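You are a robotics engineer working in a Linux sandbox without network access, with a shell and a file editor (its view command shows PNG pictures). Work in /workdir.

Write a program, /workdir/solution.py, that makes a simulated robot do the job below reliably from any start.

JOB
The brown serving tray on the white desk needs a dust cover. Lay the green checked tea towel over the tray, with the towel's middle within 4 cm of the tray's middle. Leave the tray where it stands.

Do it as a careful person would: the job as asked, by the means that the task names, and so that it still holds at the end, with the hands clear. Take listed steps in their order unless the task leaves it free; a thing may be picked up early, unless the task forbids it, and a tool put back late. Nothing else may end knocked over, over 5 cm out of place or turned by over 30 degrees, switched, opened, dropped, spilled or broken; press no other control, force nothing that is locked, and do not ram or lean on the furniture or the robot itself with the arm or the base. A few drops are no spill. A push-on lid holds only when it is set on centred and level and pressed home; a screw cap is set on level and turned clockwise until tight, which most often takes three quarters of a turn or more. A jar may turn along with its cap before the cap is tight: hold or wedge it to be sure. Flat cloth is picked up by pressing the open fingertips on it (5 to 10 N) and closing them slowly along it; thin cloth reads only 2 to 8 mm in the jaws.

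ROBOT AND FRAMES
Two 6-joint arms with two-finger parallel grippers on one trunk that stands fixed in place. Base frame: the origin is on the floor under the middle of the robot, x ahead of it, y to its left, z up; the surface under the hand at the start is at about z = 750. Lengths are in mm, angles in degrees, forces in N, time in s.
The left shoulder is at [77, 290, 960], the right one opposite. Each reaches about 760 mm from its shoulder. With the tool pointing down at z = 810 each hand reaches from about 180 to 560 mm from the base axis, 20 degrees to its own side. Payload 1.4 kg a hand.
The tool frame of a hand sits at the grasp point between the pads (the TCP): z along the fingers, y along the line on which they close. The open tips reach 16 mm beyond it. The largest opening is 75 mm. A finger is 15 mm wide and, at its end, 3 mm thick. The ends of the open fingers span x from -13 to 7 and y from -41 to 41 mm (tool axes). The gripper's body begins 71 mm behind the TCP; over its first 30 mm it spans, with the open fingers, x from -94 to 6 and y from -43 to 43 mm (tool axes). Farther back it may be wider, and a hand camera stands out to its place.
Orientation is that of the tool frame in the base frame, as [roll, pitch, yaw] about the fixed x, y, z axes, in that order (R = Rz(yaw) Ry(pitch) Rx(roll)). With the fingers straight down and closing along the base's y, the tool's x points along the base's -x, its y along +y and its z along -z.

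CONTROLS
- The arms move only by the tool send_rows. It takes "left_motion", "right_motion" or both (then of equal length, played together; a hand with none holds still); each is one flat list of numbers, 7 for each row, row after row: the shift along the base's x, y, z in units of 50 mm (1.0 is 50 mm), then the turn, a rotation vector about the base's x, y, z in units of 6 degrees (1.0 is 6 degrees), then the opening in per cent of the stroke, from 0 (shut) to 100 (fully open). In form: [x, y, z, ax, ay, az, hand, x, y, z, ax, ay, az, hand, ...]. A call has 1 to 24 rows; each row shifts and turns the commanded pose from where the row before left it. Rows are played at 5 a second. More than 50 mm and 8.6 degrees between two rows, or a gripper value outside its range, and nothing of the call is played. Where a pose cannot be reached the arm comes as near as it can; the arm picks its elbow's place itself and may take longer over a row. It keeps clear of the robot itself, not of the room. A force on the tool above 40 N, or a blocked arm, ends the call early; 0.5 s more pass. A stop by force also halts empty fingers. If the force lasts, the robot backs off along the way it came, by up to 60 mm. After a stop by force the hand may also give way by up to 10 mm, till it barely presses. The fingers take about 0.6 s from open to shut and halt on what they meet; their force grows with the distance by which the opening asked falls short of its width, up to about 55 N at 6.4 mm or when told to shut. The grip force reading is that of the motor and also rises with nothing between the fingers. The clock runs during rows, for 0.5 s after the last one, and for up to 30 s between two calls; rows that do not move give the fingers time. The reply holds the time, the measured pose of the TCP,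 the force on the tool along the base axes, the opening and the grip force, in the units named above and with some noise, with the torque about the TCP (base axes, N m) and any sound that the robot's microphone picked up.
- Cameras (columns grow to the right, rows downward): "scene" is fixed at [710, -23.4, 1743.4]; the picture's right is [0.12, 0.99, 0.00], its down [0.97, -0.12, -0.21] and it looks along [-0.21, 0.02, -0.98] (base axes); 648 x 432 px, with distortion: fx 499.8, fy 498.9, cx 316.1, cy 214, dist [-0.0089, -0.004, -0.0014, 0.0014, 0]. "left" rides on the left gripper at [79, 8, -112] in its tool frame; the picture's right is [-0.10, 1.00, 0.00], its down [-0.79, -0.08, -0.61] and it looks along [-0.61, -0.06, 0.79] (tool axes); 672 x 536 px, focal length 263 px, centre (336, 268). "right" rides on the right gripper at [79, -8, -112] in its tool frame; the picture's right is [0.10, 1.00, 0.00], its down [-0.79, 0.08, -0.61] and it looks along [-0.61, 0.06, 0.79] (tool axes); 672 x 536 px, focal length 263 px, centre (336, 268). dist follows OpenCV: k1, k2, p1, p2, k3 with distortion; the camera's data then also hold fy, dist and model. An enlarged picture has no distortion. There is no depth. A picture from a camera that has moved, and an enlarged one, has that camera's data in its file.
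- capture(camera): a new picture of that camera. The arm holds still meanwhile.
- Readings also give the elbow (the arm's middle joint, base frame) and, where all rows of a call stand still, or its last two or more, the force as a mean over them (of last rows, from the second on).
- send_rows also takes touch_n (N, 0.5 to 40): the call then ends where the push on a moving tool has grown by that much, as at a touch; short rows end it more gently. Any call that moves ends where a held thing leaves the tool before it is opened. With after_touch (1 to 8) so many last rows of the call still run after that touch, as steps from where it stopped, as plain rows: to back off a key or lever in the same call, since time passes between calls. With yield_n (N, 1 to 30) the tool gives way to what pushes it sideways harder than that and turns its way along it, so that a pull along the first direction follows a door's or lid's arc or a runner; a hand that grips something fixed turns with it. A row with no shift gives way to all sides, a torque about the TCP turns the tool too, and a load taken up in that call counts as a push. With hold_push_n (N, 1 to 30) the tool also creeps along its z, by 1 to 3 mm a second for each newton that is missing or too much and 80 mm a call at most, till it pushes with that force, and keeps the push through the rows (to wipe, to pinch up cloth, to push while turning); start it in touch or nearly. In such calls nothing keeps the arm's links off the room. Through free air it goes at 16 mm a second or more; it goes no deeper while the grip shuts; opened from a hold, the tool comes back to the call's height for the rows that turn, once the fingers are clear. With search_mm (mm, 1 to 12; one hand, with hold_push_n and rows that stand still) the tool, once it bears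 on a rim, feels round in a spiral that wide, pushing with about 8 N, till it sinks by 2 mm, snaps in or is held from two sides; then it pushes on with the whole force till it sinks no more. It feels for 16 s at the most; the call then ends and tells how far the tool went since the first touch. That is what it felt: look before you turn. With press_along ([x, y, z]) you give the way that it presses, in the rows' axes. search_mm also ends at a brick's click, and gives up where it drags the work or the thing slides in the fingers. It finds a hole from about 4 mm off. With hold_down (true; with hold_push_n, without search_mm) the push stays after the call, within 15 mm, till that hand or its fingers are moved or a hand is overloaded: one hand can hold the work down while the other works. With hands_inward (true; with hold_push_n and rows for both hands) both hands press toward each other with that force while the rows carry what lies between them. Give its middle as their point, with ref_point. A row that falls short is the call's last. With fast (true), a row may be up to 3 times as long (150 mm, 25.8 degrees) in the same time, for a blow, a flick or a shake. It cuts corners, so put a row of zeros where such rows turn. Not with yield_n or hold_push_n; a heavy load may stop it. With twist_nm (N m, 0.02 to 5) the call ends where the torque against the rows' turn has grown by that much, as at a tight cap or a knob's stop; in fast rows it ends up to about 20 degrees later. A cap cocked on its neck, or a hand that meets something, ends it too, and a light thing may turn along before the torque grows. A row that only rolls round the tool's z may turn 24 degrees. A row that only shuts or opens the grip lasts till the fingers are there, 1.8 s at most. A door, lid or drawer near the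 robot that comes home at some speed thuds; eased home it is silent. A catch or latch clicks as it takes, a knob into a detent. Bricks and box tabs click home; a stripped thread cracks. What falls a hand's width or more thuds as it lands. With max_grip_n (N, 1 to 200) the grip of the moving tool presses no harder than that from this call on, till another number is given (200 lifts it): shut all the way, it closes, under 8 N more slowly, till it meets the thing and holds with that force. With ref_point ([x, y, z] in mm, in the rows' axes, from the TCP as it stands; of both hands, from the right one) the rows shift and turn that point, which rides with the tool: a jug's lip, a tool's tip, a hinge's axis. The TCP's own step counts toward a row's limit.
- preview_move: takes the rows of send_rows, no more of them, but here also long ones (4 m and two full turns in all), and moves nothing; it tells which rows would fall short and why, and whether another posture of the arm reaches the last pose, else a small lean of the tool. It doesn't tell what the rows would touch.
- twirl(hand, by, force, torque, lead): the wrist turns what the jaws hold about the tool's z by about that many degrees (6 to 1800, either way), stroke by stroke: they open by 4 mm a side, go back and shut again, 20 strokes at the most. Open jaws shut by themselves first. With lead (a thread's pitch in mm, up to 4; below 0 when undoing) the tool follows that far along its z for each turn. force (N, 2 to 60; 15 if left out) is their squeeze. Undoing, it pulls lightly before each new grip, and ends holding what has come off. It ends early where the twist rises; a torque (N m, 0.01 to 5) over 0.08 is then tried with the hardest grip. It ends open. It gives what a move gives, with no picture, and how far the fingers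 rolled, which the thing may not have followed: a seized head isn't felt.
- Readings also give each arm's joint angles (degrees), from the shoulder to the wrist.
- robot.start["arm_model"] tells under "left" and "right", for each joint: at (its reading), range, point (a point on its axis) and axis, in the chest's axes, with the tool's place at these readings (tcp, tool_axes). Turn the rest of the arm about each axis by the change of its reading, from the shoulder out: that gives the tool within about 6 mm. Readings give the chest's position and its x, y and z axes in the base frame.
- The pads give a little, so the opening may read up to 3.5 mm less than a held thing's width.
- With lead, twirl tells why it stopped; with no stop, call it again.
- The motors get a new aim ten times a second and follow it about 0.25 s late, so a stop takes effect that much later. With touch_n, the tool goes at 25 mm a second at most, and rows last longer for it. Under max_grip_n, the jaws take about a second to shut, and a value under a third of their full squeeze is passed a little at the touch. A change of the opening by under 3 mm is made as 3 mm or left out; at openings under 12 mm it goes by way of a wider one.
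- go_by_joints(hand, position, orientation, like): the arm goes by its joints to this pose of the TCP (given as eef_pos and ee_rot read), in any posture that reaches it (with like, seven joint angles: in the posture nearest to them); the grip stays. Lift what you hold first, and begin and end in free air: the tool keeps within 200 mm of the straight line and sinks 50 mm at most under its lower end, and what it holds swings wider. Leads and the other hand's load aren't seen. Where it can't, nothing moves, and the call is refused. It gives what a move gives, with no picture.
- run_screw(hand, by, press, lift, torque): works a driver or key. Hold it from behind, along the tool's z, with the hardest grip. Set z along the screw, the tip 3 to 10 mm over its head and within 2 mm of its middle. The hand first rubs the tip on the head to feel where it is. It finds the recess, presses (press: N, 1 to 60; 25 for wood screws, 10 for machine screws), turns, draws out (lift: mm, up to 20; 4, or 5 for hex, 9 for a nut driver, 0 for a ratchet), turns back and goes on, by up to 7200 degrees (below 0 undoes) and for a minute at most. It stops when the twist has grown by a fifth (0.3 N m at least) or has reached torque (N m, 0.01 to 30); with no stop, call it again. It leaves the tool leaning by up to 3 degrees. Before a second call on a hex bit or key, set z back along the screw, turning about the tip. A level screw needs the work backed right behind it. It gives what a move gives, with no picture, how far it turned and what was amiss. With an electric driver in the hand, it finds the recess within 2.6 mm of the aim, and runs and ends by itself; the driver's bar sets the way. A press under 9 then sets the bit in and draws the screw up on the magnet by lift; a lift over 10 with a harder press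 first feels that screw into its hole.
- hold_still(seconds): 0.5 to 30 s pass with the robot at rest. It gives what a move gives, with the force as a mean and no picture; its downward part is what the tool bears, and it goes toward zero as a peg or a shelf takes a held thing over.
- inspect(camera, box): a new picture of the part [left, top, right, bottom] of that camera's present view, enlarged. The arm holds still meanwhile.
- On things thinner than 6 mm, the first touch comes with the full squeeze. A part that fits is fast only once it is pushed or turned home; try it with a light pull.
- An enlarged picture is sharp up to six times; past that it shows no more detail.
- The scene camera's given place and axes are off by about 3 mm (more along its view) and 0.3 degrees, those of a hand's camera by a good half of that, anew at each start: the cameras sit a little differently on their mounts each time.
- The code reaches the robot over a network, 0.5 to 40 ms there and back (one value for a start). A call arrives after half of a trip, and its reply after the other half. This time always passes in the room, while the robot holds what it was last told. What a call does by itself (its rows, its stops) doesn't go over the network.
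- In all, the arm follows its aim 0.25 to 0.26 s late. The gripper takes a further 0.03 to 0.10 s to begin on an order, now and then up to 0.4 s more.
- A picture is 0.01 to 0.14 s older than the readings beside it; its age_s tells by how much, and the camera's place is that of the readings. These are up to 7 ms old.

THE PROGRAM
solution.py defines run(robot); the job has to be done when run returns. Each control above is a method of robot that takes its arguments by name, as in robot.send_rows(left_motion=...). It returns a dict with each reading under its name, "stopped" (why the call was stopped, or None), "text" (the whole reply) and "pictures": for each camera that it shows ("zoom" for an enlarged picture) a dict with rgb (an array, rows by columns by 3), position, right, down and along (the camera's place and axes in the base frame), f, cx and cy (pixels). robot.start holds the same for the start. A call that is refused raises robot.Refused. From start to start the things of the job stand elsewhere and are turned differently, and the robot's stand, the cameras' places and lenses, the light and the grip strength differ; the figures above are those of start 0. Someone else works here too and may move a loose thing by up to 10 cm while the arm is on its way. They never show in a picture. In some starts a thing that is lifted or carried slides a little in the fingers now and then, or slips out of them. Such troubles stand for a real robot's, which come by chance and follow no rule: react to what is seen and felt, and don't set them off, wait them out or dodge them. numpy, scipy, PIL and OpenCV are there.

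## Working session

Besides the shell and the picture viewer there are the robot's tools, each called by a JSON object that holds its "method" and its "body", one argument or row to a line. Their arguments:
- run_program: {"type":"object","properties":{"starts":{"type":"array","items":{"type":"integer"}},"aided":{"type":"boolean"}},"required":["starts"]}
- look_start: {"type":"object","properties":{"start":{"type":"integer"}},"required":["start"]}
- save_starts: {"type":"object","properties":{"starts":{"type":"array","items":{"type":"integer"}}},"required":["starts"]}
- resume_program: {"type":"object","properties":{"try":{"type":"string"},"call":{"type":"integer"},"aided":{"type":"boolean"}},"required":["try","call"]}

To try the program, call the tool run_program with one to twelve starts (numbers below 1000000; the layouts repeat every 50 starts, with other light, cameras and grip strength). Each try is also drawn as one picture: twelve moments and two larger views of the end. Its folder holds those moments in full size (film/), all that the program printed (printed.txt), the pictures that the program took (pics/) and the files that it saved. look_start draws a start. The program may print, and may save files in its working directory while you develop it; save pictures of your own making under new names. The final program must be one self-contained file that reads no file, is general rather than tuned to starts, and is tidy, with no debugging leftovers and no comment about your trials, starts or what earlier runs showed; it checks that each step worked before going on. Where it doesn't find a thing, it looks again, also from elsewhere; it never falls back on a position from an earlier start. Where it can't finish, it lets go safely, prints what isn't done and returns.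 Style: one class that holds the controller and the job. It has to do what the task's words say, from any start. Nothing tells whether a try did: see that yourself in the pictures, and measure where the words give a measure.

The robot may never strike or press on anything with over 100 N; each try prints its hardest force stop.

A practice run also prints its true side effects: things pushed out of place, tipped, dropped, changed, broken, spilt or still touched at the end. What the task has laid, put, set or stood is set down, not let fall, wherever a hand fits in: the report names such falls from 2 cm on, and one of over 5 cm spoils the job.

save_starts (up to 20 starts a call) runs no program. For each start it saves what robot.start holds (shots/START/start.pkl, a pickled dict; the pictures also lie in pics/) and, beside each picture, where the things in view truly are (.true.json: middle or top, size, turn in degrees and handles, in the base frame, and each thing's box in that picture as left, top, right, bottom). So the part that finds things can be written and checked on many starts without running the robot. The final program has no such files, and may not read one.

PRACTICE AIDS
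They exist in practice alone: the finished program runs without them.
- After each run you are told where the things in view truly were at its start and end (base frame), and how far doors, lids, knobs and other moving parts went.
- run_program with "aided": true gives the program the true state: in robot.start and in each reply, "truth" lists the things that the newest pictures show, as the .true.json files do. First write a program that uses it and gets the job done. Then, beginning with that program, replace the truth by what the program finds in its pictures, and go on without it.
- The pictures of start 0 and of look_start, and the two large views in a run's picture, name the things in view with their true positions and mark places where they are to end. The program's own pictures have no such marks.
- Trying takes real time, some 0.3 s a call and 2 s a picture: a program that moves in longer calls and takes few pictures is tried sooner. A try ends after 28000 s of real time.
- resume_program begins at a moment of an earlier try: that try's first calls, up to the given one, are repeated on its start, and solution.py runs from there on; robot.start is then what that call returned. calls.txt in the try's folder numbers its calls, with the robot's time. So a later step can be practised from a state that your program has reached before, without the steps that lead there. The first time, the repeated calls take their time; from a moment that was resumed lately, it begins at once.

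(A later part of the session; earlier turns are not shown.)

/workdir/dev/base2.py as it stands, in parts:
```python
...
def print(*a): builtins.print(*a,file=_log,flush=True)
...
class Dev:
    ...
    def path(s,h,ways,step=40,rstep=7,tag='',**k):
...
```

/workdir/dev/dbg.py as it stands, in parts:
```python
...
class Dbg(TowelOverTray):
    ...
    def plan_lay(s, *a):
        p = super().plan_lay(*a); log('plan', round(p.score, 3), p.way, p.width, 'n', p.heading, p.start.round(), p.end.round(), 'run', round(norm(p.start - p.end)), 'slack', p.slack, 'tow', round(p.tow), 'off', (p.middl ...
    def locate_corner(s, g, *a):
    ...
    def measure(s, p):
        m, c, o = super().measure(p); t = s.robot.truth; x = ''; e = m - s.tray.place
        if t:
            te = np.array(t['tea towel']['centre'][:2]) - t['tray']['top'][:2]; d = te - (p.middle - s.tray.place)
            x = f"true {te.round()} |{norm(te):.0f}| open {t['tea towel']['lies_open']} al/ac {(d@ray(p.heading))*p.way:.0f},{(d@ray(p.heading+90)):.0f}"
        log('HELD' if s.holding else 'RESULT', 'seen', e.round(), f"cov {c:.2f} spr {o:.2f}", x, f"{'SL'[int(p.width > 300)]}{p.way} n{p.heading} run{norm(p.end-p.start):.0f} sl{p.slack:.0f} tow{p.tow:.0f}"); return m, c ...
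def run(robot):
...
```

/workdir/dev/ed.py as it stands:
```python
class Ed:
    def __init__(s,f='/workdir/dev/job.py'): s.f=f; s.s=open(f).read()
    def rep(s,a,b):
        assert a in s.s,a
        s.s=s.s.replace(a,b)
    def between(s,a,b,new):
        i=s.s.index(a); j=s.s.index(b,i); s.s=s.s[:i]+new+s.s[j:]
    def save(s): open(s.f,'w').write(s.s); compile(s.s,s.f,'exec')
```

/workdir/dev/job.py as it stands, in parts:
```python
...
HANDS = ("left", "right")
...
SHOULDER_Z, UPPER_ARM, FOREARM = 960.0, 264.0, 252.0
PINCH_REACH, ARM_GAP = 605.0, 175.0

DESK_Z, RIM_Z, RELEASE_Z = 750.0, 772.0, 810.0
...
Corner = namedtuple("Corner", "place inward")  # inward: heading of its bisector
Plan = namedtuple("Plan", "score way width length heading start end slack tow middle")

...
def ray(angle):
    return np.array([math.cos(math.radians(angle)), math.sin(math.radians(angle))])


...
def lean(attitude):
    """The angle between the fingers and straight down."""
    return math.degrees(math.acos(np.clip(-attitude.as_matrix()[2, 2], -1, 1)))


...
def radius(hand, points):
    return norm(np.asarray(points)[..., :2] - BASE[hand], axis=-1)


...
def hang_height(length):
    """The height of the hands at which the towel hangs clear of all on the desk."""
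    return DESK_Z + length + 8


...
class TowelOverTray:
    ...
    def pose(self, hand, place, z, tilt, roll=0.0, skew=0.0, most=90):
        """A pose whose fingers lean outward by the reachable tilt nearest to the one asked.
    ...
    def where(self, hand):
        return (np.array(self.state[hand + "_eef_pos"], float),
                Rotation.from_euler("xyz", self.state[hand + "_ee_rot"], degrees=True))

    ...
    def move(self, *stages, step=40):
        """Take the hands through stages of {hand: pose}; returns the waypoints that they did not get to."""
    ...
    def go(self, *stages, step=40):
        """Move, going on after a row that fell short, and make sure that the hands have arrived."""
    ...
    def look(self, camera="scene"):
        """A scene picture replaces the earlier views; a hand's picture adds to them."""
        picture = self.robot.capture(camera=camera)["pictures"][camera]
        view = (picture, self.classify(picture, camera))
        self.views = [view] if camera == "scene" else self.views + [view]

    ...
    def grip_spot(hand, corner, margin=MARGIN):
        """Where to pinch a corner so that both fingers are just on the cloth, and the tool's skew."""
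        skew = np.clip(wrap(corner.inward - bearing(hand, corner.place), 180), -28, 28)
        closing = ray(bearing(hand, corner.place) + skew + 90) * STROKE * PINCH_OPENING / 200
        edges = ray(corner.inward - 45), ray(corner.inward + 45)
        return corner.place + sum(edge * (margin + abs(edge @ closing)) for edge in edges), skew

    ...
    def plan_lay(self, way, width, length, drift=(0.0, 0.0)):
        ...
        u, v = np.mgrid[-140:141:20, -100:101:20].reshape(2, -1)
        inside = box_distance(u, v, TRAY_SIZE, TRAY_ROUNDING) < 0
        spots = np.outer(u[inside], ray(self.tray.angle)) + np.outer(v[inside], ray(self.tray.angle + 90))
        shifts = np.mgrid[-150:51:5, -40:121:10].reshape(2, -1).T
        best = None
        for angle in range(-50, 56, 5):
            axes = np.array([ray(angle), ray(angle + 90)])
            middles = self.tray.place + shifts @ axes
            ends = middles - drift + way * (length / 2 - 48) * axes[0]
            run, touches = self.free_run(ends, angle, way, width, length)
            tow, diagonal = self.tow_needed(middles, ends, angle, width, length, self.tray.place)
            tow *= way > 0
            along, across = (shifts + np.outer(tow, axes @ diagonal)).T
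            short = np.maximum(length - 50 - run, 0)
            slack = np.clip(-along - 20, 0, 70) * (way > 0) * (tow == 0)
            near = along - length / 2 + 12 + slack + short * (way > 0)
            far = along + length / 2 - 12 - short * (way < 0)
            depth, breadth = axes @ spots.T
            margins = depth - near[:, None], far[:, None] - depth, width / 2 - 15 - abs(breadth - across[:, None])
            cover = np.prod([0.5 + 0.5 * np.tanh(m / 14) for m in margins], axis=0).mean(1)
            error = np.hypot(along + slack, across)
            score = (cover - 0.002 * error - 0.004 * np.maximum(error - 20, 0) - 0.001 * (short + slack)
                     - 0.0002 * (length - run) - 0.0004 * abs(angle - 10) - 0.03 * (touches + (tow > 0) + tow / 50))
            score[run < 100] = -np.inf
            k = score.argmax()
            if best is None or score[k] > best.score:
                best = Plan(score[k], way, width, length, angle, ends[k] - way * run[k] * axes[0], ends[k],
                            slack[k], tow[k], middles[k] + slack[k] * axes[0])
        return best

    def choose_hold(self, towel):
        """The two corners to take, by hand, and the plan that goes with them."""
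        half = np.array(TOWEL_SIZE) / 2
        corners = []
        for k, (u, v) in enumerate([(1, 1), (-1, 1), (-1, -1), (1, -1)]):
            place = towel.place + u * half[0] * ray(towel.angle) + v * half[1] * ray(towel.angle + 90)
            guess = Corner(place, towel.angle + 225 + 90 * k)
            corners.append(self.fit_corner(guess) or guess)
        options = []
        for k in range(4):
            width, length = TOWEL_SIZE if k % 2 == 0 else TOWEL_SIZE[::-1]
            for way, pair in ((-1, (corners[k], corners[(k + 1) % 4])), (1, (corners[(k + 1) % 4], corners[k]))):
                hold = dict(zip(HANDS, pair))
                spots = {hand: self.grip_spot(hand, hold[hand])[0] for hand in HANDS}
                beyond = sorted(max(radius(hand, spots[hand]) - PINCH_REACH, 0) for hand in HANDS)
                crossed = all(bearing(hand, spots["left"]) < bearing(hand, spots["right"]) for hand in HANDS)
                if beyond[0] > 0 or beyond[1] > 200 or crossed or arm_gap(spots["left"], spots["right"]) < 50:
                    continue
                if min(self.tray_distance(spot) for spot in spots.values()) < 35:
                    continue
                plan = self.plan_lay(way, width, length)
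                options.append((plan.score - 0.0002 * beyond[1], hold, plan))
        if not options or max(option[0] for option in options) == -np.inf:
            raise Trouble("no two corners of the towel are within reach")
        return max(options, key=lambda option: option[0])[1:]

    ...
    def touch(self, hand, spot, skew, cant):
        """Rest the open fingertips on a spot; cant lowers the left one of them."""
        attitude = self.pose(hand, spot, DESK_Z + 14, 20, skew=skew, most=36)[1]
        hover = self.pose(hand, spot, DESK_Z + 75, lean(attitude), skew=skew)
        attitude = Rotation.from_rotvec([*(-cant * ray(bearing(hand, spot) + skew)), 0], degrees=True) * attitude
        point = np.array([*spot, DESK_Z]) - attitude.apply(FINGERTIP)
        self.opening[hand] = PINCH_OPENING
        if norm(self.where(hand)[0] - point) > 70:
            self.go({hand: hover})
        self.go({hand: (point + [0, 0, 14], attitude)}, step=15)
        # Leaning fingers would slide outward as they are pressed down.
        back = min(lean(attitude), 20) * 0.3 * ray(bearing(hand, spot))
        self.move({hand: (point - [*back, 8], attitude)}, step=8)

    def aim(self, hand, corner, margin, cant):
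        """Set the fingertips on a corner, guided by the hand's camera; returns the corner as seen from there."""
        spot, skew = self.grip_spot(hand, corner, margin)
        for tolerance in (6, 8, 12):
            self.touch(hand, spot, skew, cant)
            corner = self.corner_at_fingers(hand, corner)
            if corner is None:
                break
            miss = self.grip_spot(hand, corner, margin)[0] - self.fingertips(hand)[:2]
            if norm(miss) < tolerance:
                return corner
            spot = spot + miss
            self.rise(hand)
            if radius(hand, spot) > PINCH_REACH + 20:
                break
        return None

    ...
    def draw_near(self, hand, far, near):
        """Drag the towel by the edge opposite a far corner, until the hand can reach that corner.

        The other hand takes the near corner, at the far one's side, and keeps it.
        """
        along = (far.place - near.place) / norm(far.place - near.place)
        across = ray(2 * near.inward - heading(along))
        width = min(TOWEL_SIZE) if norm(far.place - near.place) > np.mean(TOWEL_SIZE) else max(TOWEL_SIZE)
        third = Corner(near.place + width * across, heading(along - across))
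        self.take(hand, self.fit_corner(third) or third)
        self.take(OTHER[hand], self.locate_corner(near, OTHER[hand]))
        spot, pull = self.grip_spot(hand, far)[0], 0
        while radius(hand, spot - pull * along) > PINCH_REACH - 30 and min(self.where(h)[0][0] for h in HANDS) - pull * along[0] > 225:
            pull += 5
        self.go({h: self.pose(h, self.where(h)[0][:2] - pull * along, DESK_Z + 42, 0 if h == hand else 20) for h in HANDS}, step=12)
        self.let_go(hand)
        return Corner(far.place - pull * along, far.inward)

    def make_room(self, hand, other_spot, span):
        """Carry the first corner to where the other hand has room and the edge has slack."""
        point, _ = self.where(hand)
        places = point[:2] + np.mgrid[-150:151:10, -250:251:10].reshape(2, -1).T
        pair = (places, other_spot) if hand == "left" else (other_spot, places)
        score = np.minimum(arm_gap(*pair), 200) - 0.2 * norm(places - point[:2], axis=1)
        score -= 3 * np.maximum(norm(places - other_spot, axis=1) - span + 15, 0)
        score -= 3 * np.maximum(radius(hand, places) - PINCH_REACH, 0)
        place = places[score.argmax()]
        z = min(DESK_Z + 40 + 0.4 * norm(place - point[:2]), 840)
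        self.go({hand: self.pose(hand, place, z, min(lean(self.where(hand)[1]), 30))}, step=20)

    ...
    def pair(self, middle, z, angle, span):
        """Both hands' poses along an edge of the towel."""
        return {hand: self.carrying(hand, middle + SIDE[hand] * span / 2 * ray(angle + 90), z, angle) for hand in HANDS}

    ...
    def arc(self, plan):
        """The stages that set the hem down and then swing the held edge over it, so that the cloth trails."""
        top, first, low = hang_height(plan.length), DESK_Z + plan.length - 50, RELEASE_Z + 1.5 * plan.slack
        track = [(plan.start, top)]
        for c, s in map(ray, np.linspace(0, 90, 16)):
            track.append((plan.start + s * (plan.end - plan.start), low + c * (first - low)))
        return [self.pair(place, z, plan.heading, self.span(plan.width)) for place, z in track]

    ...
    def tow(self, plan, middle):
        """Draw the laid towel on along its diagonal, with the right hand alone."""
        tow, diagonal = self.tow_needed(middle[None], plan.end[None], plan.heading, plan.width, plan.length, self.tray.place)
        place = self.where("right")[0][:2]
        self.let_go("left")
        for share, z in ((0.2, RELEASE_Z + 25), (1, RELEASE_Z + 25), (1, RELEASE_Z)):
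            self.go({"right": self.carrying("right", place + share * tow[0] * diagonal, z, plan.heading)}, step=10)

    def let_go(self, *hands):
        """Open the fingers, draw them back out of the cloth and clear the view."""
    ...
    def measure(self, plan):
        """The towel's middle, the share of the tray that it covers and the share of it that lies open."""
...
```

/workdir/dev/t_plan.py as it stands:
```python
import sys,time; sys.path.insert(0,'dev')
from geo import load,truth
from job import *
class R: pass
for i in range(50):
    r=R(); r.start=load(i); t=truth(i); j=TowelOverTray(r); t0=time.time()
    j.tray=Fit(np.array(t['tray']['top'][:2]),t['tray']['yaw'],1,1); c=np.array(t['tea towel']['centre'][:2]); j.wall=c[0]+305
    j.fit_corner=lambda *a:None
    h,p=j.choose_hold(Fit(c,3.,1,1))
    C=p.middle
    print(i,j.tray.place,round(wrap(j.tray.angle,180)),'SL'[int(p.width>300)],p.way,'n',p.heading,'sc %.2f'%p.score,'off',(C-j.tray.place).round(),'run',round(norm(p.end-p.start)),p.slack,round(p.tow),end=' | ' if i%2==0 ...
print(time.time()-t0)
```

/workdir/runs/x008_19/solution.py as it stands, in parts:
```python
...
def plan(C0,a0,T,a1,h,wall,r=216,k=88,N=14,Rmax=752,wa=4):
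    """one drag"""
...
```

View /workdir/pics/m.png

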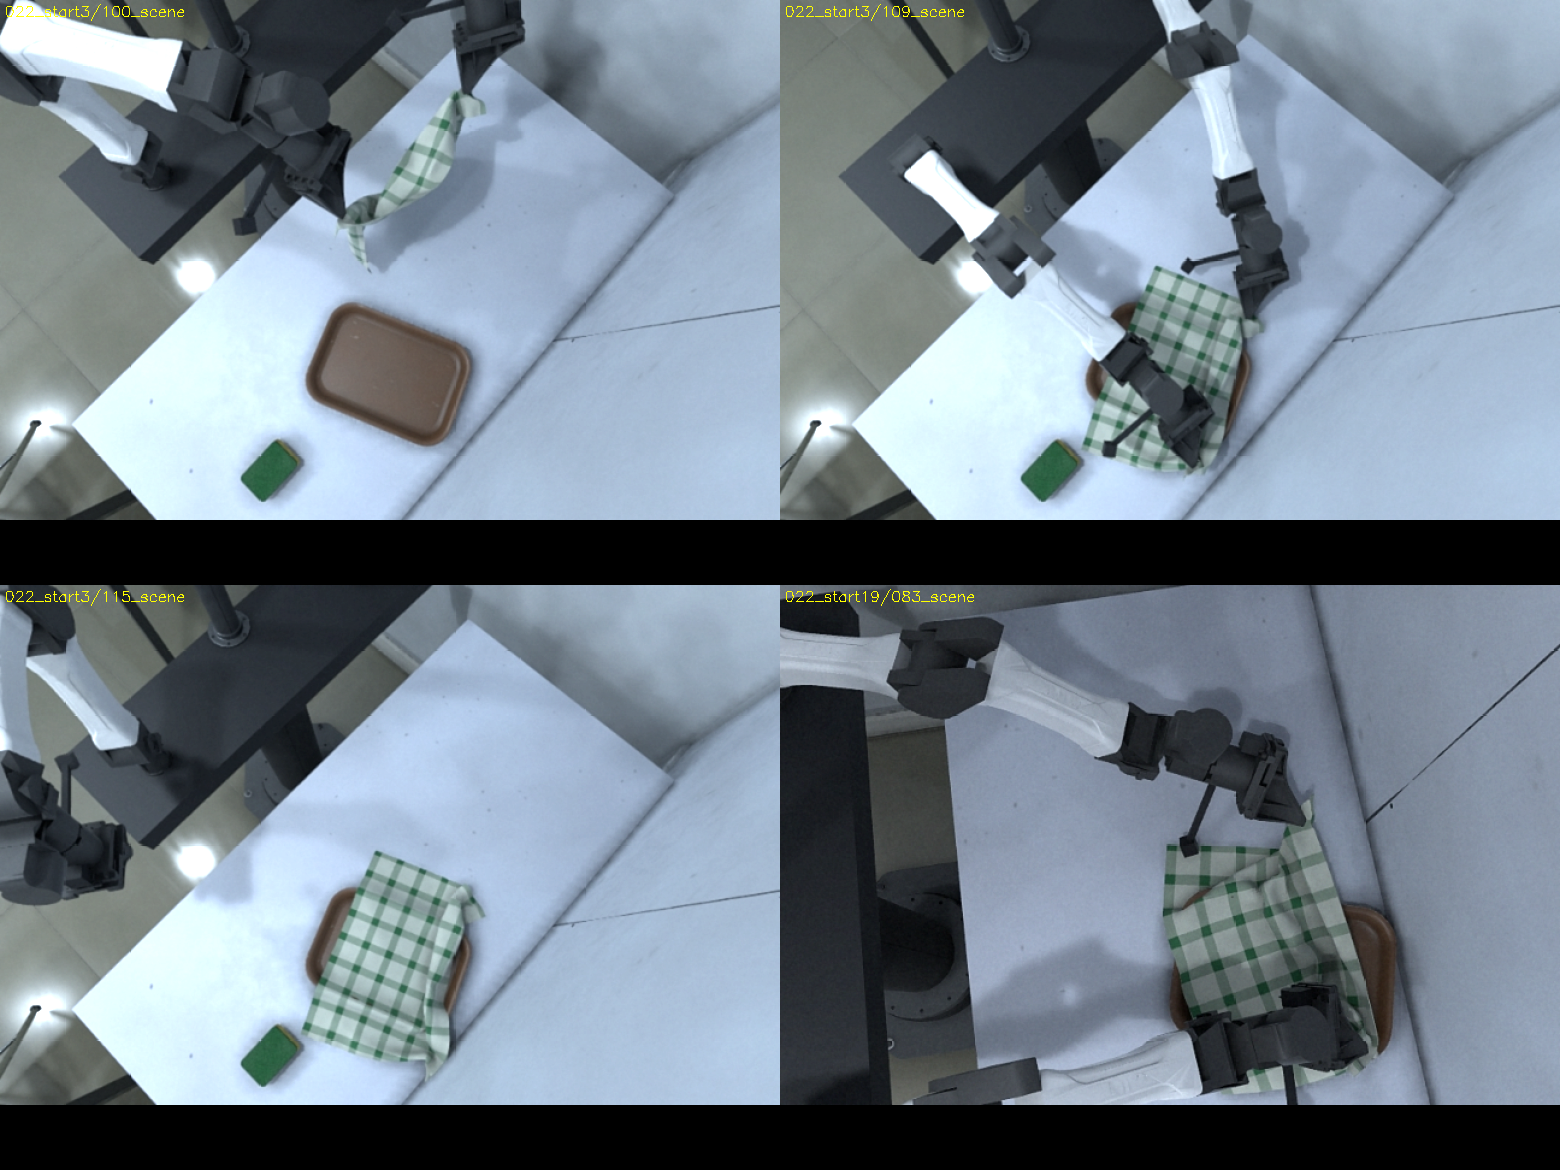

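```bash
cd /workdir && cp dev/job.py dev/job_v3.py && cat dev/x1.py | head -30; python3 - <<'E'
import sys; sys.path.insert(0,'dev')
from job import *
class R: start={}
j=TowelOverTray(R())
for r in range(500,660,10):
    print(r, round(lean(j.pose('left',(60+r,300),764,20,most=60)[1])), round(lean(j.pose('left',(60+r,300),825,20,most=60)[1])), end=' | ')
E
for n in 3 6 7 19 21 23 24 32 48; do grep -E "draw_near|make_room|^corner" runs/022_start$n/log.txt | cut -c1-62 | head -5 | tr '\n' ' '; echo; done
```

```text
class X(Dbg):
    def snap(s,*cams):
        for c in cams: s.robot.capture(camera=c)
    def zoom(s):
        p=s.robot.start['pictures']['scene']; px=s.project(p,np.array([s.where(h)[0] for h in HANDS])); c=px.mean(0); r=max(abs(px-c).max()+70,120)
        c=np.clip(c,[50,50],[600,380]); s.robot.inspect(camera='scene',box=[int(max(c[0]-r,0)),int(max(c[1]-r*.8,0)),int(min(c[0]+r,647)),int(min(c[1]+r*.8,431))])
    def touch_(s,h,place,op,*a,**k):
        r=super().touch(h,place,op,*a,**k)
        if op>30: s.snap(h)
        return r
    def pinch(s,h):
        r=super().pinch(h); s.snap(h); return r
    def hang(s,p):
        r=super().hang(p); s.snap(*HANDS); s.zoom(); return r
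    def let_go(s,*h):
        (len(h)==2 and (s.snap(*HANDS), s.zoom())); super().let_go(*h)
500 20 20 | 510 20 20 | 520 20 20 | 530 20 20 | 540 20 20 | 550 20 20 | 560 20 22 | 570 22 24 | 580 26 28 | 590 28 30 | 600 30 32 | 610 32 34 | 620 34 36 | 630 38 40 | 640 40 42 | 650 42 44 | corner [340.   32.5] 404 guess [352.  10.] 408 off 4  draw_near t=32.9 l [231. 260. 796.] err=[ 7. -0.  4.] F=[ 2.   draw_near t=32.9 r [225.  45. 794.] err=[-1.  2.  2.] F=[ 1.   make_room t=41.2 r [339. -53. 838.] err=[-4. -4. -2.] F=[-0.  corner [637.5  25. ] 510 guess [643.  24.] 498 off 4 
corner [340.   42.5] 401 guess [352.  15.] 409 off 5  draw_near t=34.8 l [232. 264. 796.] err=[ 8. -2.  4.] F=[ 0.   draw_near t=34.8 r [240.  43. 795.] err=[ 3. -0.  3.] F=[ 0.   make_room t=43.1 r [342. -50. 833.] err=[-4. -6. -7.] F=[ 0.  corner [625.  30.] 507 guess [643.  32.] 499 off 7 
corner [382.5  35. ] 404 guess [398.  15.] 408 off 3  draw_near t=45.5 l [233. 257. 795.] err=[ 6. -2.  3.] F=[ 5.   draw_near t=45.5 r [225.  54. 796.] err=[2. 4. 4.] F=[ 1.  3.  make_room t=54.2 r [338. -50. 836.] err=[-4. -5. -4.] F=[-2.  corner [615.  40.] 514 guess [640.  28.] 498 off 5 
corner [335.  30.] 405 guess [345.  12.] 409 off 3 corner [322.5  45. ] 401 guess [335.  30.] 405 off 5  draw_near t=75.5 l [228. 265. 793.] err=[ 6. -3.  1.] F=[ 2.   draw_near t=75.5 r [243.  43. 794.] err=[ 2. -2.  2.] F=[ 4.   make_room t=84.0 r [344. -57. 836.] err=[-5. -3. -4.] F=[-1.  
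corner [282.5  85. ] 408 guess [295.  60.] 408 off 4  draw_near t=47.3 l [238. 315. 797.] err=[4. 0. 5.] F=[-1. -2.  draw_near t=47.3 r [223. 119. 794.] err=[-0. -1.  2.] F=[ 2.   make_room t=55.3 r [348. -19. 834.] err=[-4. -4. -6.] F=[ 0.  corner [655.  90.] 518 guess [653.  79.] 498 off 2 
corner [335.  137.5] 405 guess [352. 110.] 409 off 3  draw_near t=50.8 l [225. 349. 798.] err=[ 2. -3.  6.] F=[ 1.   draw_near t=50.8 r [250. 137. 798.] err=[3. 1. 6.] F=[ 2.  8.  make_room t=58.9 r [370.   3. 832.] err=[-6. -6. -8.] F=[-1.  corner [625.  137.5] 511 guess [650. 128.] 499 off 0 
corner [335.  95.] 404 guess [350.  68.] 408 off 4  draw_near t=36.8 l [226. 315. 796.] err=[ 3. -2.  4.] F=[ 1.   draw_near t=36.8 r [234. 100. 794.] err=[2. 1. 2.] F=[ 4.  7.  make_room t=45.2 r [346. -26. 833.] err=[-5. -9. -7.] F=[-0.  corner [647.5 117.5] 522 guess [645.  84.] 498 off 6 
corner [380.   37.5] 408 guess [398.  20.] 408 off 7  draw_near t=39.6 l [227. 255. 795.] err=[ 6. -4.  3.] F=[ 3.   draw_near t=39.6 r [233.  56. 799.] err=[1. 3. 7.] F=[ 2.  6.  make_room t=48.2 r [348. -53. 834.] err=[-4. -4. -6.] F=[ 3.  corner [642.5  57.5] 518 guess [650.  34.] 498 off 6 
corner [387.5  45. ] 404 guess [398.  22.] 408 off 11  draw_near t=40.7 l [231. 261. 794.] err=[ 9. -1.  2.] F=[ 3.   draw_near t=40.7 r [241.  47. 796.] err=[1. 1. 4.] F=[ 3.  6.  make_room t=49.2 r [344. -44. 835.] err=[-5. -3. -5.] F=[-2.  corner [612.5  42.5] 506 guess [645.  36.] 498 off 12 
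```

```bash
cd /workdir
python3 - <<'E'
import sys; sys.path.insert(0,'dev')
from ed import Ed
e=Ed()
e.rep("PINCH_REACH, ARM_GAP = 605.0, 175.0","PINCH_REACH, ARM_GAP = 585.0, 175.0")
e.rep('start end slack tow middle")','start end tow middle")')
e.rep("""            ends = middles - drift + way * (length / 2 - 48) * axes[0]""","""            ends = middles - drift + way * (length / 2 - 68) * axes[0]""")
e.rep("""            slack = np.clip(-along - 20, 0, 70) * (way > 0) * (tow == 0)
            near = along - length / 2 + 12 + slack + short * (way > 0)""","""            near = along - length / 2 + 12 + short * (way > 0)""")
e.rep("error = np.hypot(along + slack, across)","error = np.hypot(along, across)")
e.rep("- 0.001 * (short + slack)","- 0.001 * short")
e.rep("""ends[k],
                            slack[k], tow[k], middles[k] + slack[k] * axes[0])""","""ends[k],
                            tow[k], middles[k])""")
e.rep("""        top, first, low = hang_height(plan.length), DESK_Z + plan.length - 50, RELEASE_Z + 1.5 * plan.slack
        track = [(plan.start, top)]
        for c, s in map(ray, np.linspace(0, 90, 16)):
            track.append((plan.start + s * (plan.end - plan.start), low + c * (first - low)))""","""        first = DESK_Z + plan.length - 50
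        track = [(plan.start, hang_height(plan.length))]
        for c, s in map(ray, np.linspace(0, 90, 16)):
            track.append((plan.start + s * (plan.end - plan.start), RELEASE_Z + c * (first - RELEASE_Z)))""")
e.between("        spot, pull = self.grip_spot(hand, far)[0], 0","    def make_room","""        spot = self.grip_spot(hand, far)[0]
        pull = min(range(0, 260, 5), key=lambda p: abs(radius(hand, spot - p * along) - PINCH_REACH + 45))
        places = {h: self.where(h)[0][:2] for h in HANDS}
        drag = np.clip((min(place[0] for place in places.values()) - 230) / max(along[0], 0.1), 0, pull)
        # Where the desk ends, raising the edge draws the rest of the cloth on.
        heights = 42, min(42 + 1.7 * (pull - drag), 200), 42
        self.go(*({h: self.pose(h, places[h] - drag * along, DESK_Z + height, 0 if h == hand else 20) for h in HANDS}
                  for height in heights), step=14)
        self.let_go(hand)
        return Corner(far.place - pull * along, far.inward)

""")
e.rep("self.move({hand: (point - [*back, 8], attitude)}, step=8)","self.move({hand: (point - [*back, 4], attitude)}, step=8)")
e.rep("if radius(hand, spot) > PINCH_REACH + 20:","if radius(hand, spot) > PINCH_REACH + 60:")
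e.rep("beyond[1] > 200","beyond[1] > 220")
e.save()
d=Ed('/workdir/dev/dbg.py')
d.rep("'slack', p.slack, ",""); d.rep(" sl{p.slack:.0f}","")
d.save()
t=Ed('/workdir/dev/t_plan.py'); t.rep("p.slack,",""); t.save()
E
cat > dev/x2.py <<'E'
class X(Dbg):
    slack=18
    def span(s,width): return width - s.slack - sum(s.holding.get(h,45) for h in HANDS)
    def lay2(s,plan,tail,zt):
        ahead=plan.way*ray(plan.heading); end=plan.end-tail*ahead
        first = DESK_Z + plan.length - 50
        track=[(plan.start,hang_height(plan.length))]
        for c,si in map(ray,np.linspace(0,90,16)): track.append((plan.start+si*(end-plan.start), zt+c*(first-zt)))
        if tail: track.append((plan.end,RELEASE_Z))
        st=[s.pair(p,z,plan.heading,s.span(plan.width)) for p,z in track]
        s.go(*st,step=18); s.go(st[-1],step=10); return st
    def lay(s,plan):
        V=[(18,0,810),(0,0,810),(18,60,840),(0,60,840)]
        for k,(s.slack,tail,zt) in enumerate(V):
            st=s.lay2(plan,tail,zt)
            if k<len(V)-1:
                s.look(); s.measure(plan); s.go(*st[::-1],step=25); s.go(st[0]); s.robot.hold_still(seconds=1.5)
E
python3 dev/t_plan.py; cat dev/job.py dev/dbg.py dev/x2.py > solution.py
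```

```text
0 [ 655. -194.] 33 L 1 n 10 sc 0.93 off [0. 0.] run 335 0 | 1 [ 434. -147.] -41 L 1 n 40 sc 0.98 off [0. 0.] run 255 0
2 [ 542. -125.] -49 L 1 n 35 sc 1.00 off [0. 0.] run 335 0 | 3 [ 653. -265.] 21 L 1 n 15 sc 0.92 off [0. 0.] run 335 0
4 [ 404. -186.] 74 L 1 n 0 sc 0.98 off [0. 0.] run 255 0 | 5 [ 407. -136.] 42 S -1 n 25 sc 0.99 off [0. 0.] run 445 0
6 [ 663. -342.] -48 L 1 n 30 sc 0.92 off [-18.   1.] run 235 0 | 7 [ 766. -185.] -81 L 1 n -5 sc 0.75 off [-91. 108.] run 335 120
8 [ 538. -172.] 67 L 1 n -15 sc 1.00 off [0. 0.] run 335 0 | 9 [ 502. -156.] 56 L 1 n -25 sc 0.99 off [0. 0.] run 335 0
10 [ 497. -380.] 13 L 1 n 0 sc 0.92 off [0. 0.] run 335 0 | 11 [ 415. -185.] -16 S -1 n 5 sc 0.97 off [0. 0.] run 385 0
12 [ 673. -188.] 45 L 1 n 10 sc 0.93 off [0. 0.] run 335 0 | 13 [ 439. -135.] 21 S -1 n 15 sc 1.00 off [0. 0.] run 425 0
14 [ 630. -271.] -81 L 1 n 10 sc 1.01 off [0. 0.] run 335 0 | 15 [396. -68.] 88 L 1 n 5 sc 0.99 off [0. 0.] run 260 0
16 [ 375. -230.] -11 S -1 n 5 sc 0.98 off [0. 0.] run 395 0 | 17 [ 473. -154.] -26 S -1 n 10 sc 0.93 off [0. 0.] run 365 0
18 [ 531. -376.] 39 L 1 n 5 sc 0.93 off [0. 0.] run 335 0 | 19 [ 693. -185.] -17 L 1 n 15 sc 0.91 off [-7.  8.] run 335 0
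20 [ 445. -400.] -5 L 1 n -5 sc 0.91 off [0. 0.] run 310 0 | 21 [ 556. -239.] -58 L 1 n 25 sc 1.00 off [0. 0.] run 335 0
22 [ 522. -255.] -78 L 1 n 10 sc 1.01 off [0. 0.] run 335 0 | 23 [ 714. -136.] 61 L 1 n 10 sc 0.91 off [-17.   7.] run 335 0
24 [ 617. -470.] 88 L 1 n 10 sc 0.89 off [-86.  86.] run 310 120 | 25 [477. -95.] 16 S -1 n 10 sc 0.99 off [0. 0.] run 390 0
26 [ 457. -195.] -64 L 1 n 15 sc 1.00 off [0. 0.] run 300 0 | 27 [ 550. -217.] -34 L 1 n 30 sc 0.97 off [0. 0.] run 320 0
28 [ 404. -258.] -68 L 1 n 10 sc 0.99 off [0. 0.] run 255 0 | 29 [ 536. -218.] -76 L 1 n 10 sc 1.01 off [0. 0.] run 335 0
30 [ 491. -260.] 88 L 1 n 5 sc 1.00 off [0. 0.] run 335 0 | 31 [ 536. -150.] -40 L 1 n 35 sc 0.99 off [0. 0.] run 335 0
32 [ 527. -449.] 11 L 1 n 10 sc 0.85 off [-25.  26.] run 250 36 | 33 [ 503. -244.] 85 L 1 n 5 sc 1.00 off [0. 0.] run 335 0
34 [ 482. -251.] -20 L 1 n 20 sc 0.93 off [0. 0.] run 320 0 | 35 [ 435. -228.] 47 L 1 n -50 sc 0.97 off [0. 0.] run 260 0
36 [ 561. -315.] -5 L 1 n 10 sc 0.93 off [0. 0.] run 335 0 | 37 [ 689. -138.] -71 L 1 n 10 sc 1.01 off [0. 0.] run 335 0
38 [ 434. -116.] -82 L 1 n 10 sc 1.00 off [0. 0.] run 290 0 | 39 [ 498. -202.] -3 L 1 n 10 sc 0.93 off [0. 0.] run 335 0
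40 [ 596. -178.] -32 L 1 n 35 sc 0.98 off [0. 0.] run 335 0 | 41 [ 608. -194.] 39 L 1 n -10 sc 0.94 off [0. 0.] run 335 0
42 [ 477. -237.] 20 L 1 n -40 sc 0.95 off [0. 0.] run 305 0 | 43 [644. -94.] 66 L 1 n -10 sc 0.99 off [0. 0.] run 335 0
44 [ 395. -211.] -47 L 1 n 10 sc 0.95 off [0. 0.] run 250 0 | 45 [ 591. -275.] -22 L 1 n 25 sc 0.94 off [0. 0.] run 325 0
46 [ 570. -227.] -7 L 1 n 10 sc 0.93 off [0. 0.] run 335 0 | 47 [ 503. -224.] 75 L 1 n -5 sc 1.00 off [0. 0.] run 335 0
48 [ 707. -243.] -72 L 1 n 10 sc 0.92 off [-41.  33.] run 335 40 | 49 [ 374. -196.] 40 S -1 n 15 sc 0.96 off [5. 1.] run 455 0
0.9064822196960449
```

{"method": "run_program", "body": {
  "starts": [103,104,110,119,121,123,106,139,111,135,101,146],
  "aided": true
}}

```text
start 103: the program ran to its end; ended at 174 s after 92 calls; force stops 0; side effects: none; picture: runs/023_start103/film.png
truly, at the start (base frame, mm): tea towel middle [550.0, 171.0, 751.0], its own corners [[337.0, 307.0, 752.0], [350.0, 12.0, 751.0], [766.0, 35.0, 754.0], [748.0, 332.0, 752.0]], 99% lying open; tray top [653.0, -265.0, 754.0], turned 21.0 degrees; serving tray middle [653.0, -265.0, 761.0], turned 21.0 degrees
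truly, at the end (base frame, mm): tea towel middle [638.0, -269.0, 762.0], its own corners [[583.0, -499.0, 754.0], [781.0, -415.0, 755.0], [728.0, -53.0, 753.0], [468.0, -110.0, 755.0]], 80% lying open; tray top [653.0, -265.0, 754.0], turned 21.0 degrees
The towel's middle is 17 mm from the tray's and 91% of the tray is covered.

start 104: the program ran to its end; ended at 165 s after 89 calls; force stops 0; side effects: none; picture: runs/023_start104/film.png
truly, at the start (base frame, mm): tea towel middle [500.0, 221.0, 751.0], its own corners [[287.0, 357.0, 752.0], [300.0, 62.0, 751.0], [716.0, 85.0, 754.0], [698.0, 382.0, 752.0]], 99% lying open; tray top [404.0, -186.0, 754.0], turned -106.0 degrees; serving tray middle [404.0, -186.0, 761.0], turned -106.0 degrees; sponge middle [400.0, -432.0, 766.0]
truly, at the end (base frame, mm): tea towel middle [390.0, -185.0, 763.0], its own corners [[268.0, -301.0, 752.0], [495.0, -386.0, 753.0], [537.0, -6.0, 752.0], [270.0, 27.0, 753.0]], 75% lying open; tray top [404.0, -186.0, 754.0], turned -106.0 degrees; sponge middle [400.0, -432.0, 766.0]; serving tray middle [404.0, -186.0, 761.0], turned -106.0 degrees
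The towel's middle is 20 mm from the tray's and 98% of the tray is covered.

start 110: the program ran to its end; ended at 42 s after 31 calls; force stops 0; side effects: towel is still touched; picture: runs/023_start110/film.png
truly, at the start (base frame, mm): tea towel middle [500.0, 171.0, 751.0], its own corners [[287.0, 307.0, 752.0], [300.0, 12.0, 751.0], [716.0, 35.0, 754.0], [698.0, 332.0, 752.0]], 99% lying open; tray top [497.0, -380.0, 754.0], turned -167.0 degrees; serving tray middle [497.0, -380.0, 761.0], turned -167.0 degrees; sponge middle [400.0, -587.0, 766.0]
truly, at the end (base frame, mm): tea towel middle [480.0, 173.0, 752.0], its own corners [[297.0, 281.0, 759.0], [290.0, 7.0, 751.0], [705.0, 55.0, 754.0], [659.0, 350.0, 752.0]], 94% lying open; tray top [497.0, -380.0, 754.0], turned -167.0 degrees

start 119: the program ran to its end; ended at 168 s after 75 calls; force stops 0; side effects: none; picture: runs/023_start119/film.png
truly, at the start (base frame, mm): tea towel middle [550.0, 171.0, 751.0], its own corners [[337.0, 307.0, 752.0], [350.0, 12.0, 751.0], [766.0, 35.0, 754.0], [748.0, 332.0, 752.0]], 99% lying open; tray top [693.0, -185.0, 754.0], turned -17.0 degrees; serving tray middle [693.0, -185.0, 761.0], turned -17.0 degrees; sponge middle [526.0, -550.0, 766.0]
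truly, at the end (base frame, mm): tea towel middle [677.0, -189.0, 759.0], its own corners [[595.0, -423.0, 752.0], [857.0, -323.0, 776.0], [768.0, 34.0, 763.0], [489.0, -28.0, 753.0]], 91% lying open; tray top [693.0, -185.0, 754.0], turned -17.0 degrees; sponge middle [526.0, -550.0, 766.0]
The towel's middle is 12 mm from the tray's and 95% of the tray is covered.

start 121: the program ran to its end; ended at 165 s after 78 calls; force stops 0; side effects: none; picture: runs/023_start121/film.png
truly, at the start (base frame, mm): tea towel middle [500.0, 221.0, 751.0], its own corners [[287.0, 357.0, 752.0], [300.0, 62.0, 751.0], [716.0, 85.0, 754.0], [698.0, 382.0, 752.0]], 99% lying open; tray top [556.0, -239.0, 754.0], turned -58.0 degrees; serving tray middle [556.0, -239.0, 761.0], turned -58.0 degrees
truly, at the end (base frame, mm): tea towel middle [540.0, -233.0, 763.0], its own corners [[480.0, -429.0, 751.0], [675.0, -417.0, 751.0], [657.0, -35.0, 751.0], [388.0, -43.0, 753.0]], 81% lying open; tray top [556.0, -239.0, 754.0], turned -58.0 degrees; sponge middle [524.0, -500.0, 766.0]; serving tray middle [556.0, -239.0, 761.0], turned -58.0 degrees
The towel's middle is 14 mm from the tray's and 99% of the tray is covered.

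start 123: the program ran to its end; ended at 149 s after 76 calls; force stops 0; side effects: none; picture: runs/023_start123/film.png
truly, at the start (base frame, mm): tea towel middle [550.0, 271.0, 751.0], its own corners [[337.0, 407.0, 752.0], [350.0, 112.0, 751.0], [766.0, 135.0, 754.0], [748.0, 432.0, 752.0]], 99% lying open; tray top [714.0, -136.0, 754.0], turned 61.0 degrees
truly, at the end (base frame, mm): tea towel middle [690.0, -140.0, 760.0], its own corners [[593.0, -366.0, 751.0], [857.0, -306.0, 750.0], [803.0, 65.0, 751.0], [520.0, 37.0, 753.0]], 90% lying open; tray top [714.0, -136.0, 754.0], turned 61.0 degrees; sponge middle [518.0, -450.0, 766.0]
The towel's middle is 20 mm from the tray's and 95% of the tray is covered.

start 106: the program ran to its end; ended at 158 s after 78 calls; force stops 0; side effects: none; picture: runs/023_start106/film.png
truly, at the start (base frame, mm): tea towel middle [550.0, 171.0, 751.0], its own corners [[337.0, 307.0, 752.0], [350.0, 12.0, 751.0], [766.0, 35.0, 754.0], [748.0, 332.0, 752.0]], 99% lying open; tray top [663.0, -342.0, 754.0], turned -48.0 degrees; serving tray middle [663.0, -342.0, 761.0], turned -48.0 degrees
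truly, at the end (base frame, mm): tea towel middle [653.0, -337.0, 764.0], its own corners [[669.0, -579.0, 753.0], [855.0, -435.0, 794.0], [681.0, -131.0, 751.0], [506.0, -258.0, 755.0]], 72% lying open; tray top [663.0, -342.0, 754.0], turned -48.0 degrees; sponge middle [450.0, -632.0, 766.0]
The towel's middle is 12 mm from the tray's and 96% of the tray is covered.

start 139: the program ran to its end; ended at 130 s after 57 calls; force stops 0; side effects: none; picture: runs/023_start139/film.png
truly, at the start (base frame, mm): tea towel middle [500.0, 271.0, 751.0], its own corners [[287.0, 407.0, 752.0], [300.0, 112.0, 751.0], [716.0, 135.0, 754.0], [698.0, 432.0, 752.0]], 99% lying open; tray top [498.0, -202.0, 754.0], turned -3.0 degrees; serving tray middle [498.0, -202.0, 761.0], turned -3.0 degrees
truly, at the end (base frame, mm): tea towel middle [510.0, -188.0, 763.0], its own corners [[318.0, -124.0, 753.0], [366.0, -351.0, 756.0], [740.0, -266.0, 755.0], [642.0, 10.0, 752.0]], 81% lying open; tray top [498.0, -202.0, 754.0], turned -3.0 degrees; sponge middle [540.0, -450.0, 766.0]; serving tray middle [498.0, -202.0, 761.0], turned -3.0 degrees
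The towel's middle is 26 mm from the tray's and 99% of the tray is covered.

start 111: the program ran to its end; ended at 143 s after 67 calls; force stops 0; side effects: none; picture: runs/023_start111/film.png
truly, at the start (base frame, mm): tea towel middle [550.0, 221.0, 751.0], its own corners [[337.0, 357.0, 752.0], [350.0, 62.0, 751.0], [766.0, 85.0, 754.0], [748.0, 382.0, 752.0]], 99% lying open; tray top [415.0, -185.0, 754.0], turned 164.0 degrees; serving tray middle [415.0, -185.0, 761.0], turned 164.0 degrees; sponge middle [383.0, -500.0, 766.0]
truly, at the end (base frame, mm): tea towel middle [431.0, -213.0, 763.0], its own corners [[245.0, -82.0, 751.0], [266.0, -324.0, 751.0], [549.0, -281.0, 751.0], [635.0, -97.0, 753.0]], 73% lying open; tray top [415.0, -185.0, 754.0], turned 164.0 degrees; sponge middle [383.0, -500.0, 766.0]; serving tray middle [415.0, -185.0, 761.0], turned 164.0 degrees
The towel's middle is 18 mm from the tray's and 99% of the tray is covered.

start 135: the program ran to its end; ended at 144 s after 78 calls; force stops 0; side effects: none; picture: runs/023_start135/film.png
truly, at the start (base frame, mm): tea towel middle [550.0, 171.0, 751.0], its own corners [[337.0, 307.0, 752.0], [350.0, 12.0, 751.0], [766.0, 35.0, 754.0], [748.0, 332.0, 752.0]], 99% lying open; tray top [435.0, -228.0, 754.0], turned -133.0 degrees; serving tray middle [435.0, -228.0, 761.0], turned -133.0 degrees; sponge middle [415.0, -550.0, 766.0]
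truly, at the end (base frame, mm): tea towel middle [421.0, -220.0, 759.0], its own corners [[255.0, -240.0, 661.0], [351.0, -448.0, 751.0], [664.0, -206.0, 760.0], [496.0, 13.0, 754.0]], 82% lying open; tray top [435.0, -228.0, 754.0], turned -133.0 degrees; sponge middle [415.0, -550.0, 766.0]; serving tray middle [435.0, -228.0, 761.0], turned -133.0 degrees
The towel's middle is 12 mm from the tray's and 100% of the tray is covered.

start 101: the program ran to its end; ended at 148 s after 76 calls; force stops 0; side effects: none; picture: runs/023_start101/film.png
truly, at the start (base frame, mm): tea towel middle [550.0, 221.0, 751.0], its own corners [[337.0, 357.0, 752.0], [350.0, 62.0, 751.0], [766.0, 85.0, 754.0], [748.0, 382.0, 752.0]], 99% lying open; tray top [434.0, -147.0, 754.0], turned -41.0 degrees; serving tray middle [434.0, -147.0, 761.0], turned -41.0 degrees; sponge middle [346.0, -500.0, 766.0]
truly, at the end (base frame, mm): tea towel middle [428.0, -159.0, 761.0], its own corners [[462.0, -402.0, 752.0], [654.0, -218.0, 751.0], [435.0, 52.0, 751.0], [259.0, -97.0, 680.0]], 77% lying open; tray top [434.0, -147.0, 754.0], turned -41.0 degrees; sponge middle [346.0, -500.0, 766.0]; serving tray middle [434.0, -147.0, 761.0], turned -41.0 degrees
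The towel's middle is 15 mm from the tray's and 98% of the tray is covered.

start 146: the program ran to its end; ended at 196 s after 100 calls; force stops 0; side effects: none; picture: runs/023_start146/film.png
truly, at the start (base frame, mm): tea towel middle [500.0, 271.0, 751.0], its own corners [[287.0, 407.0, 752.0], [300.0, 112.0, 751.0], [716.0, 135.0, 754.0], [698.0, 432.0, 752.0]], 99% lying open; tray top [570.0, -227.0, 754.0], turned 173.0 degrees; serving tray middle [570.0, -227.0, 761.0], turned 173.0 degrees; sponge middle [400.0, -481.0, 766.0]
truly, at the end (base frame, mm): tea towel middle [566.0, -243.0, 763.0], its own corners [[537.0, -435.0, 752.0], [737.0, -361.0, 751.0], [590.0, -26.0, 751.0], [342.0, -153.0, 753.0]], 73% lying open; tray top [570.0, -227.0, 754.0], turned 173.0 degrees; sponge middle [400.0, -481.0, 766.0]
The towel's middle is 20 mm from the tray's and 87% of the tray is covered.
```

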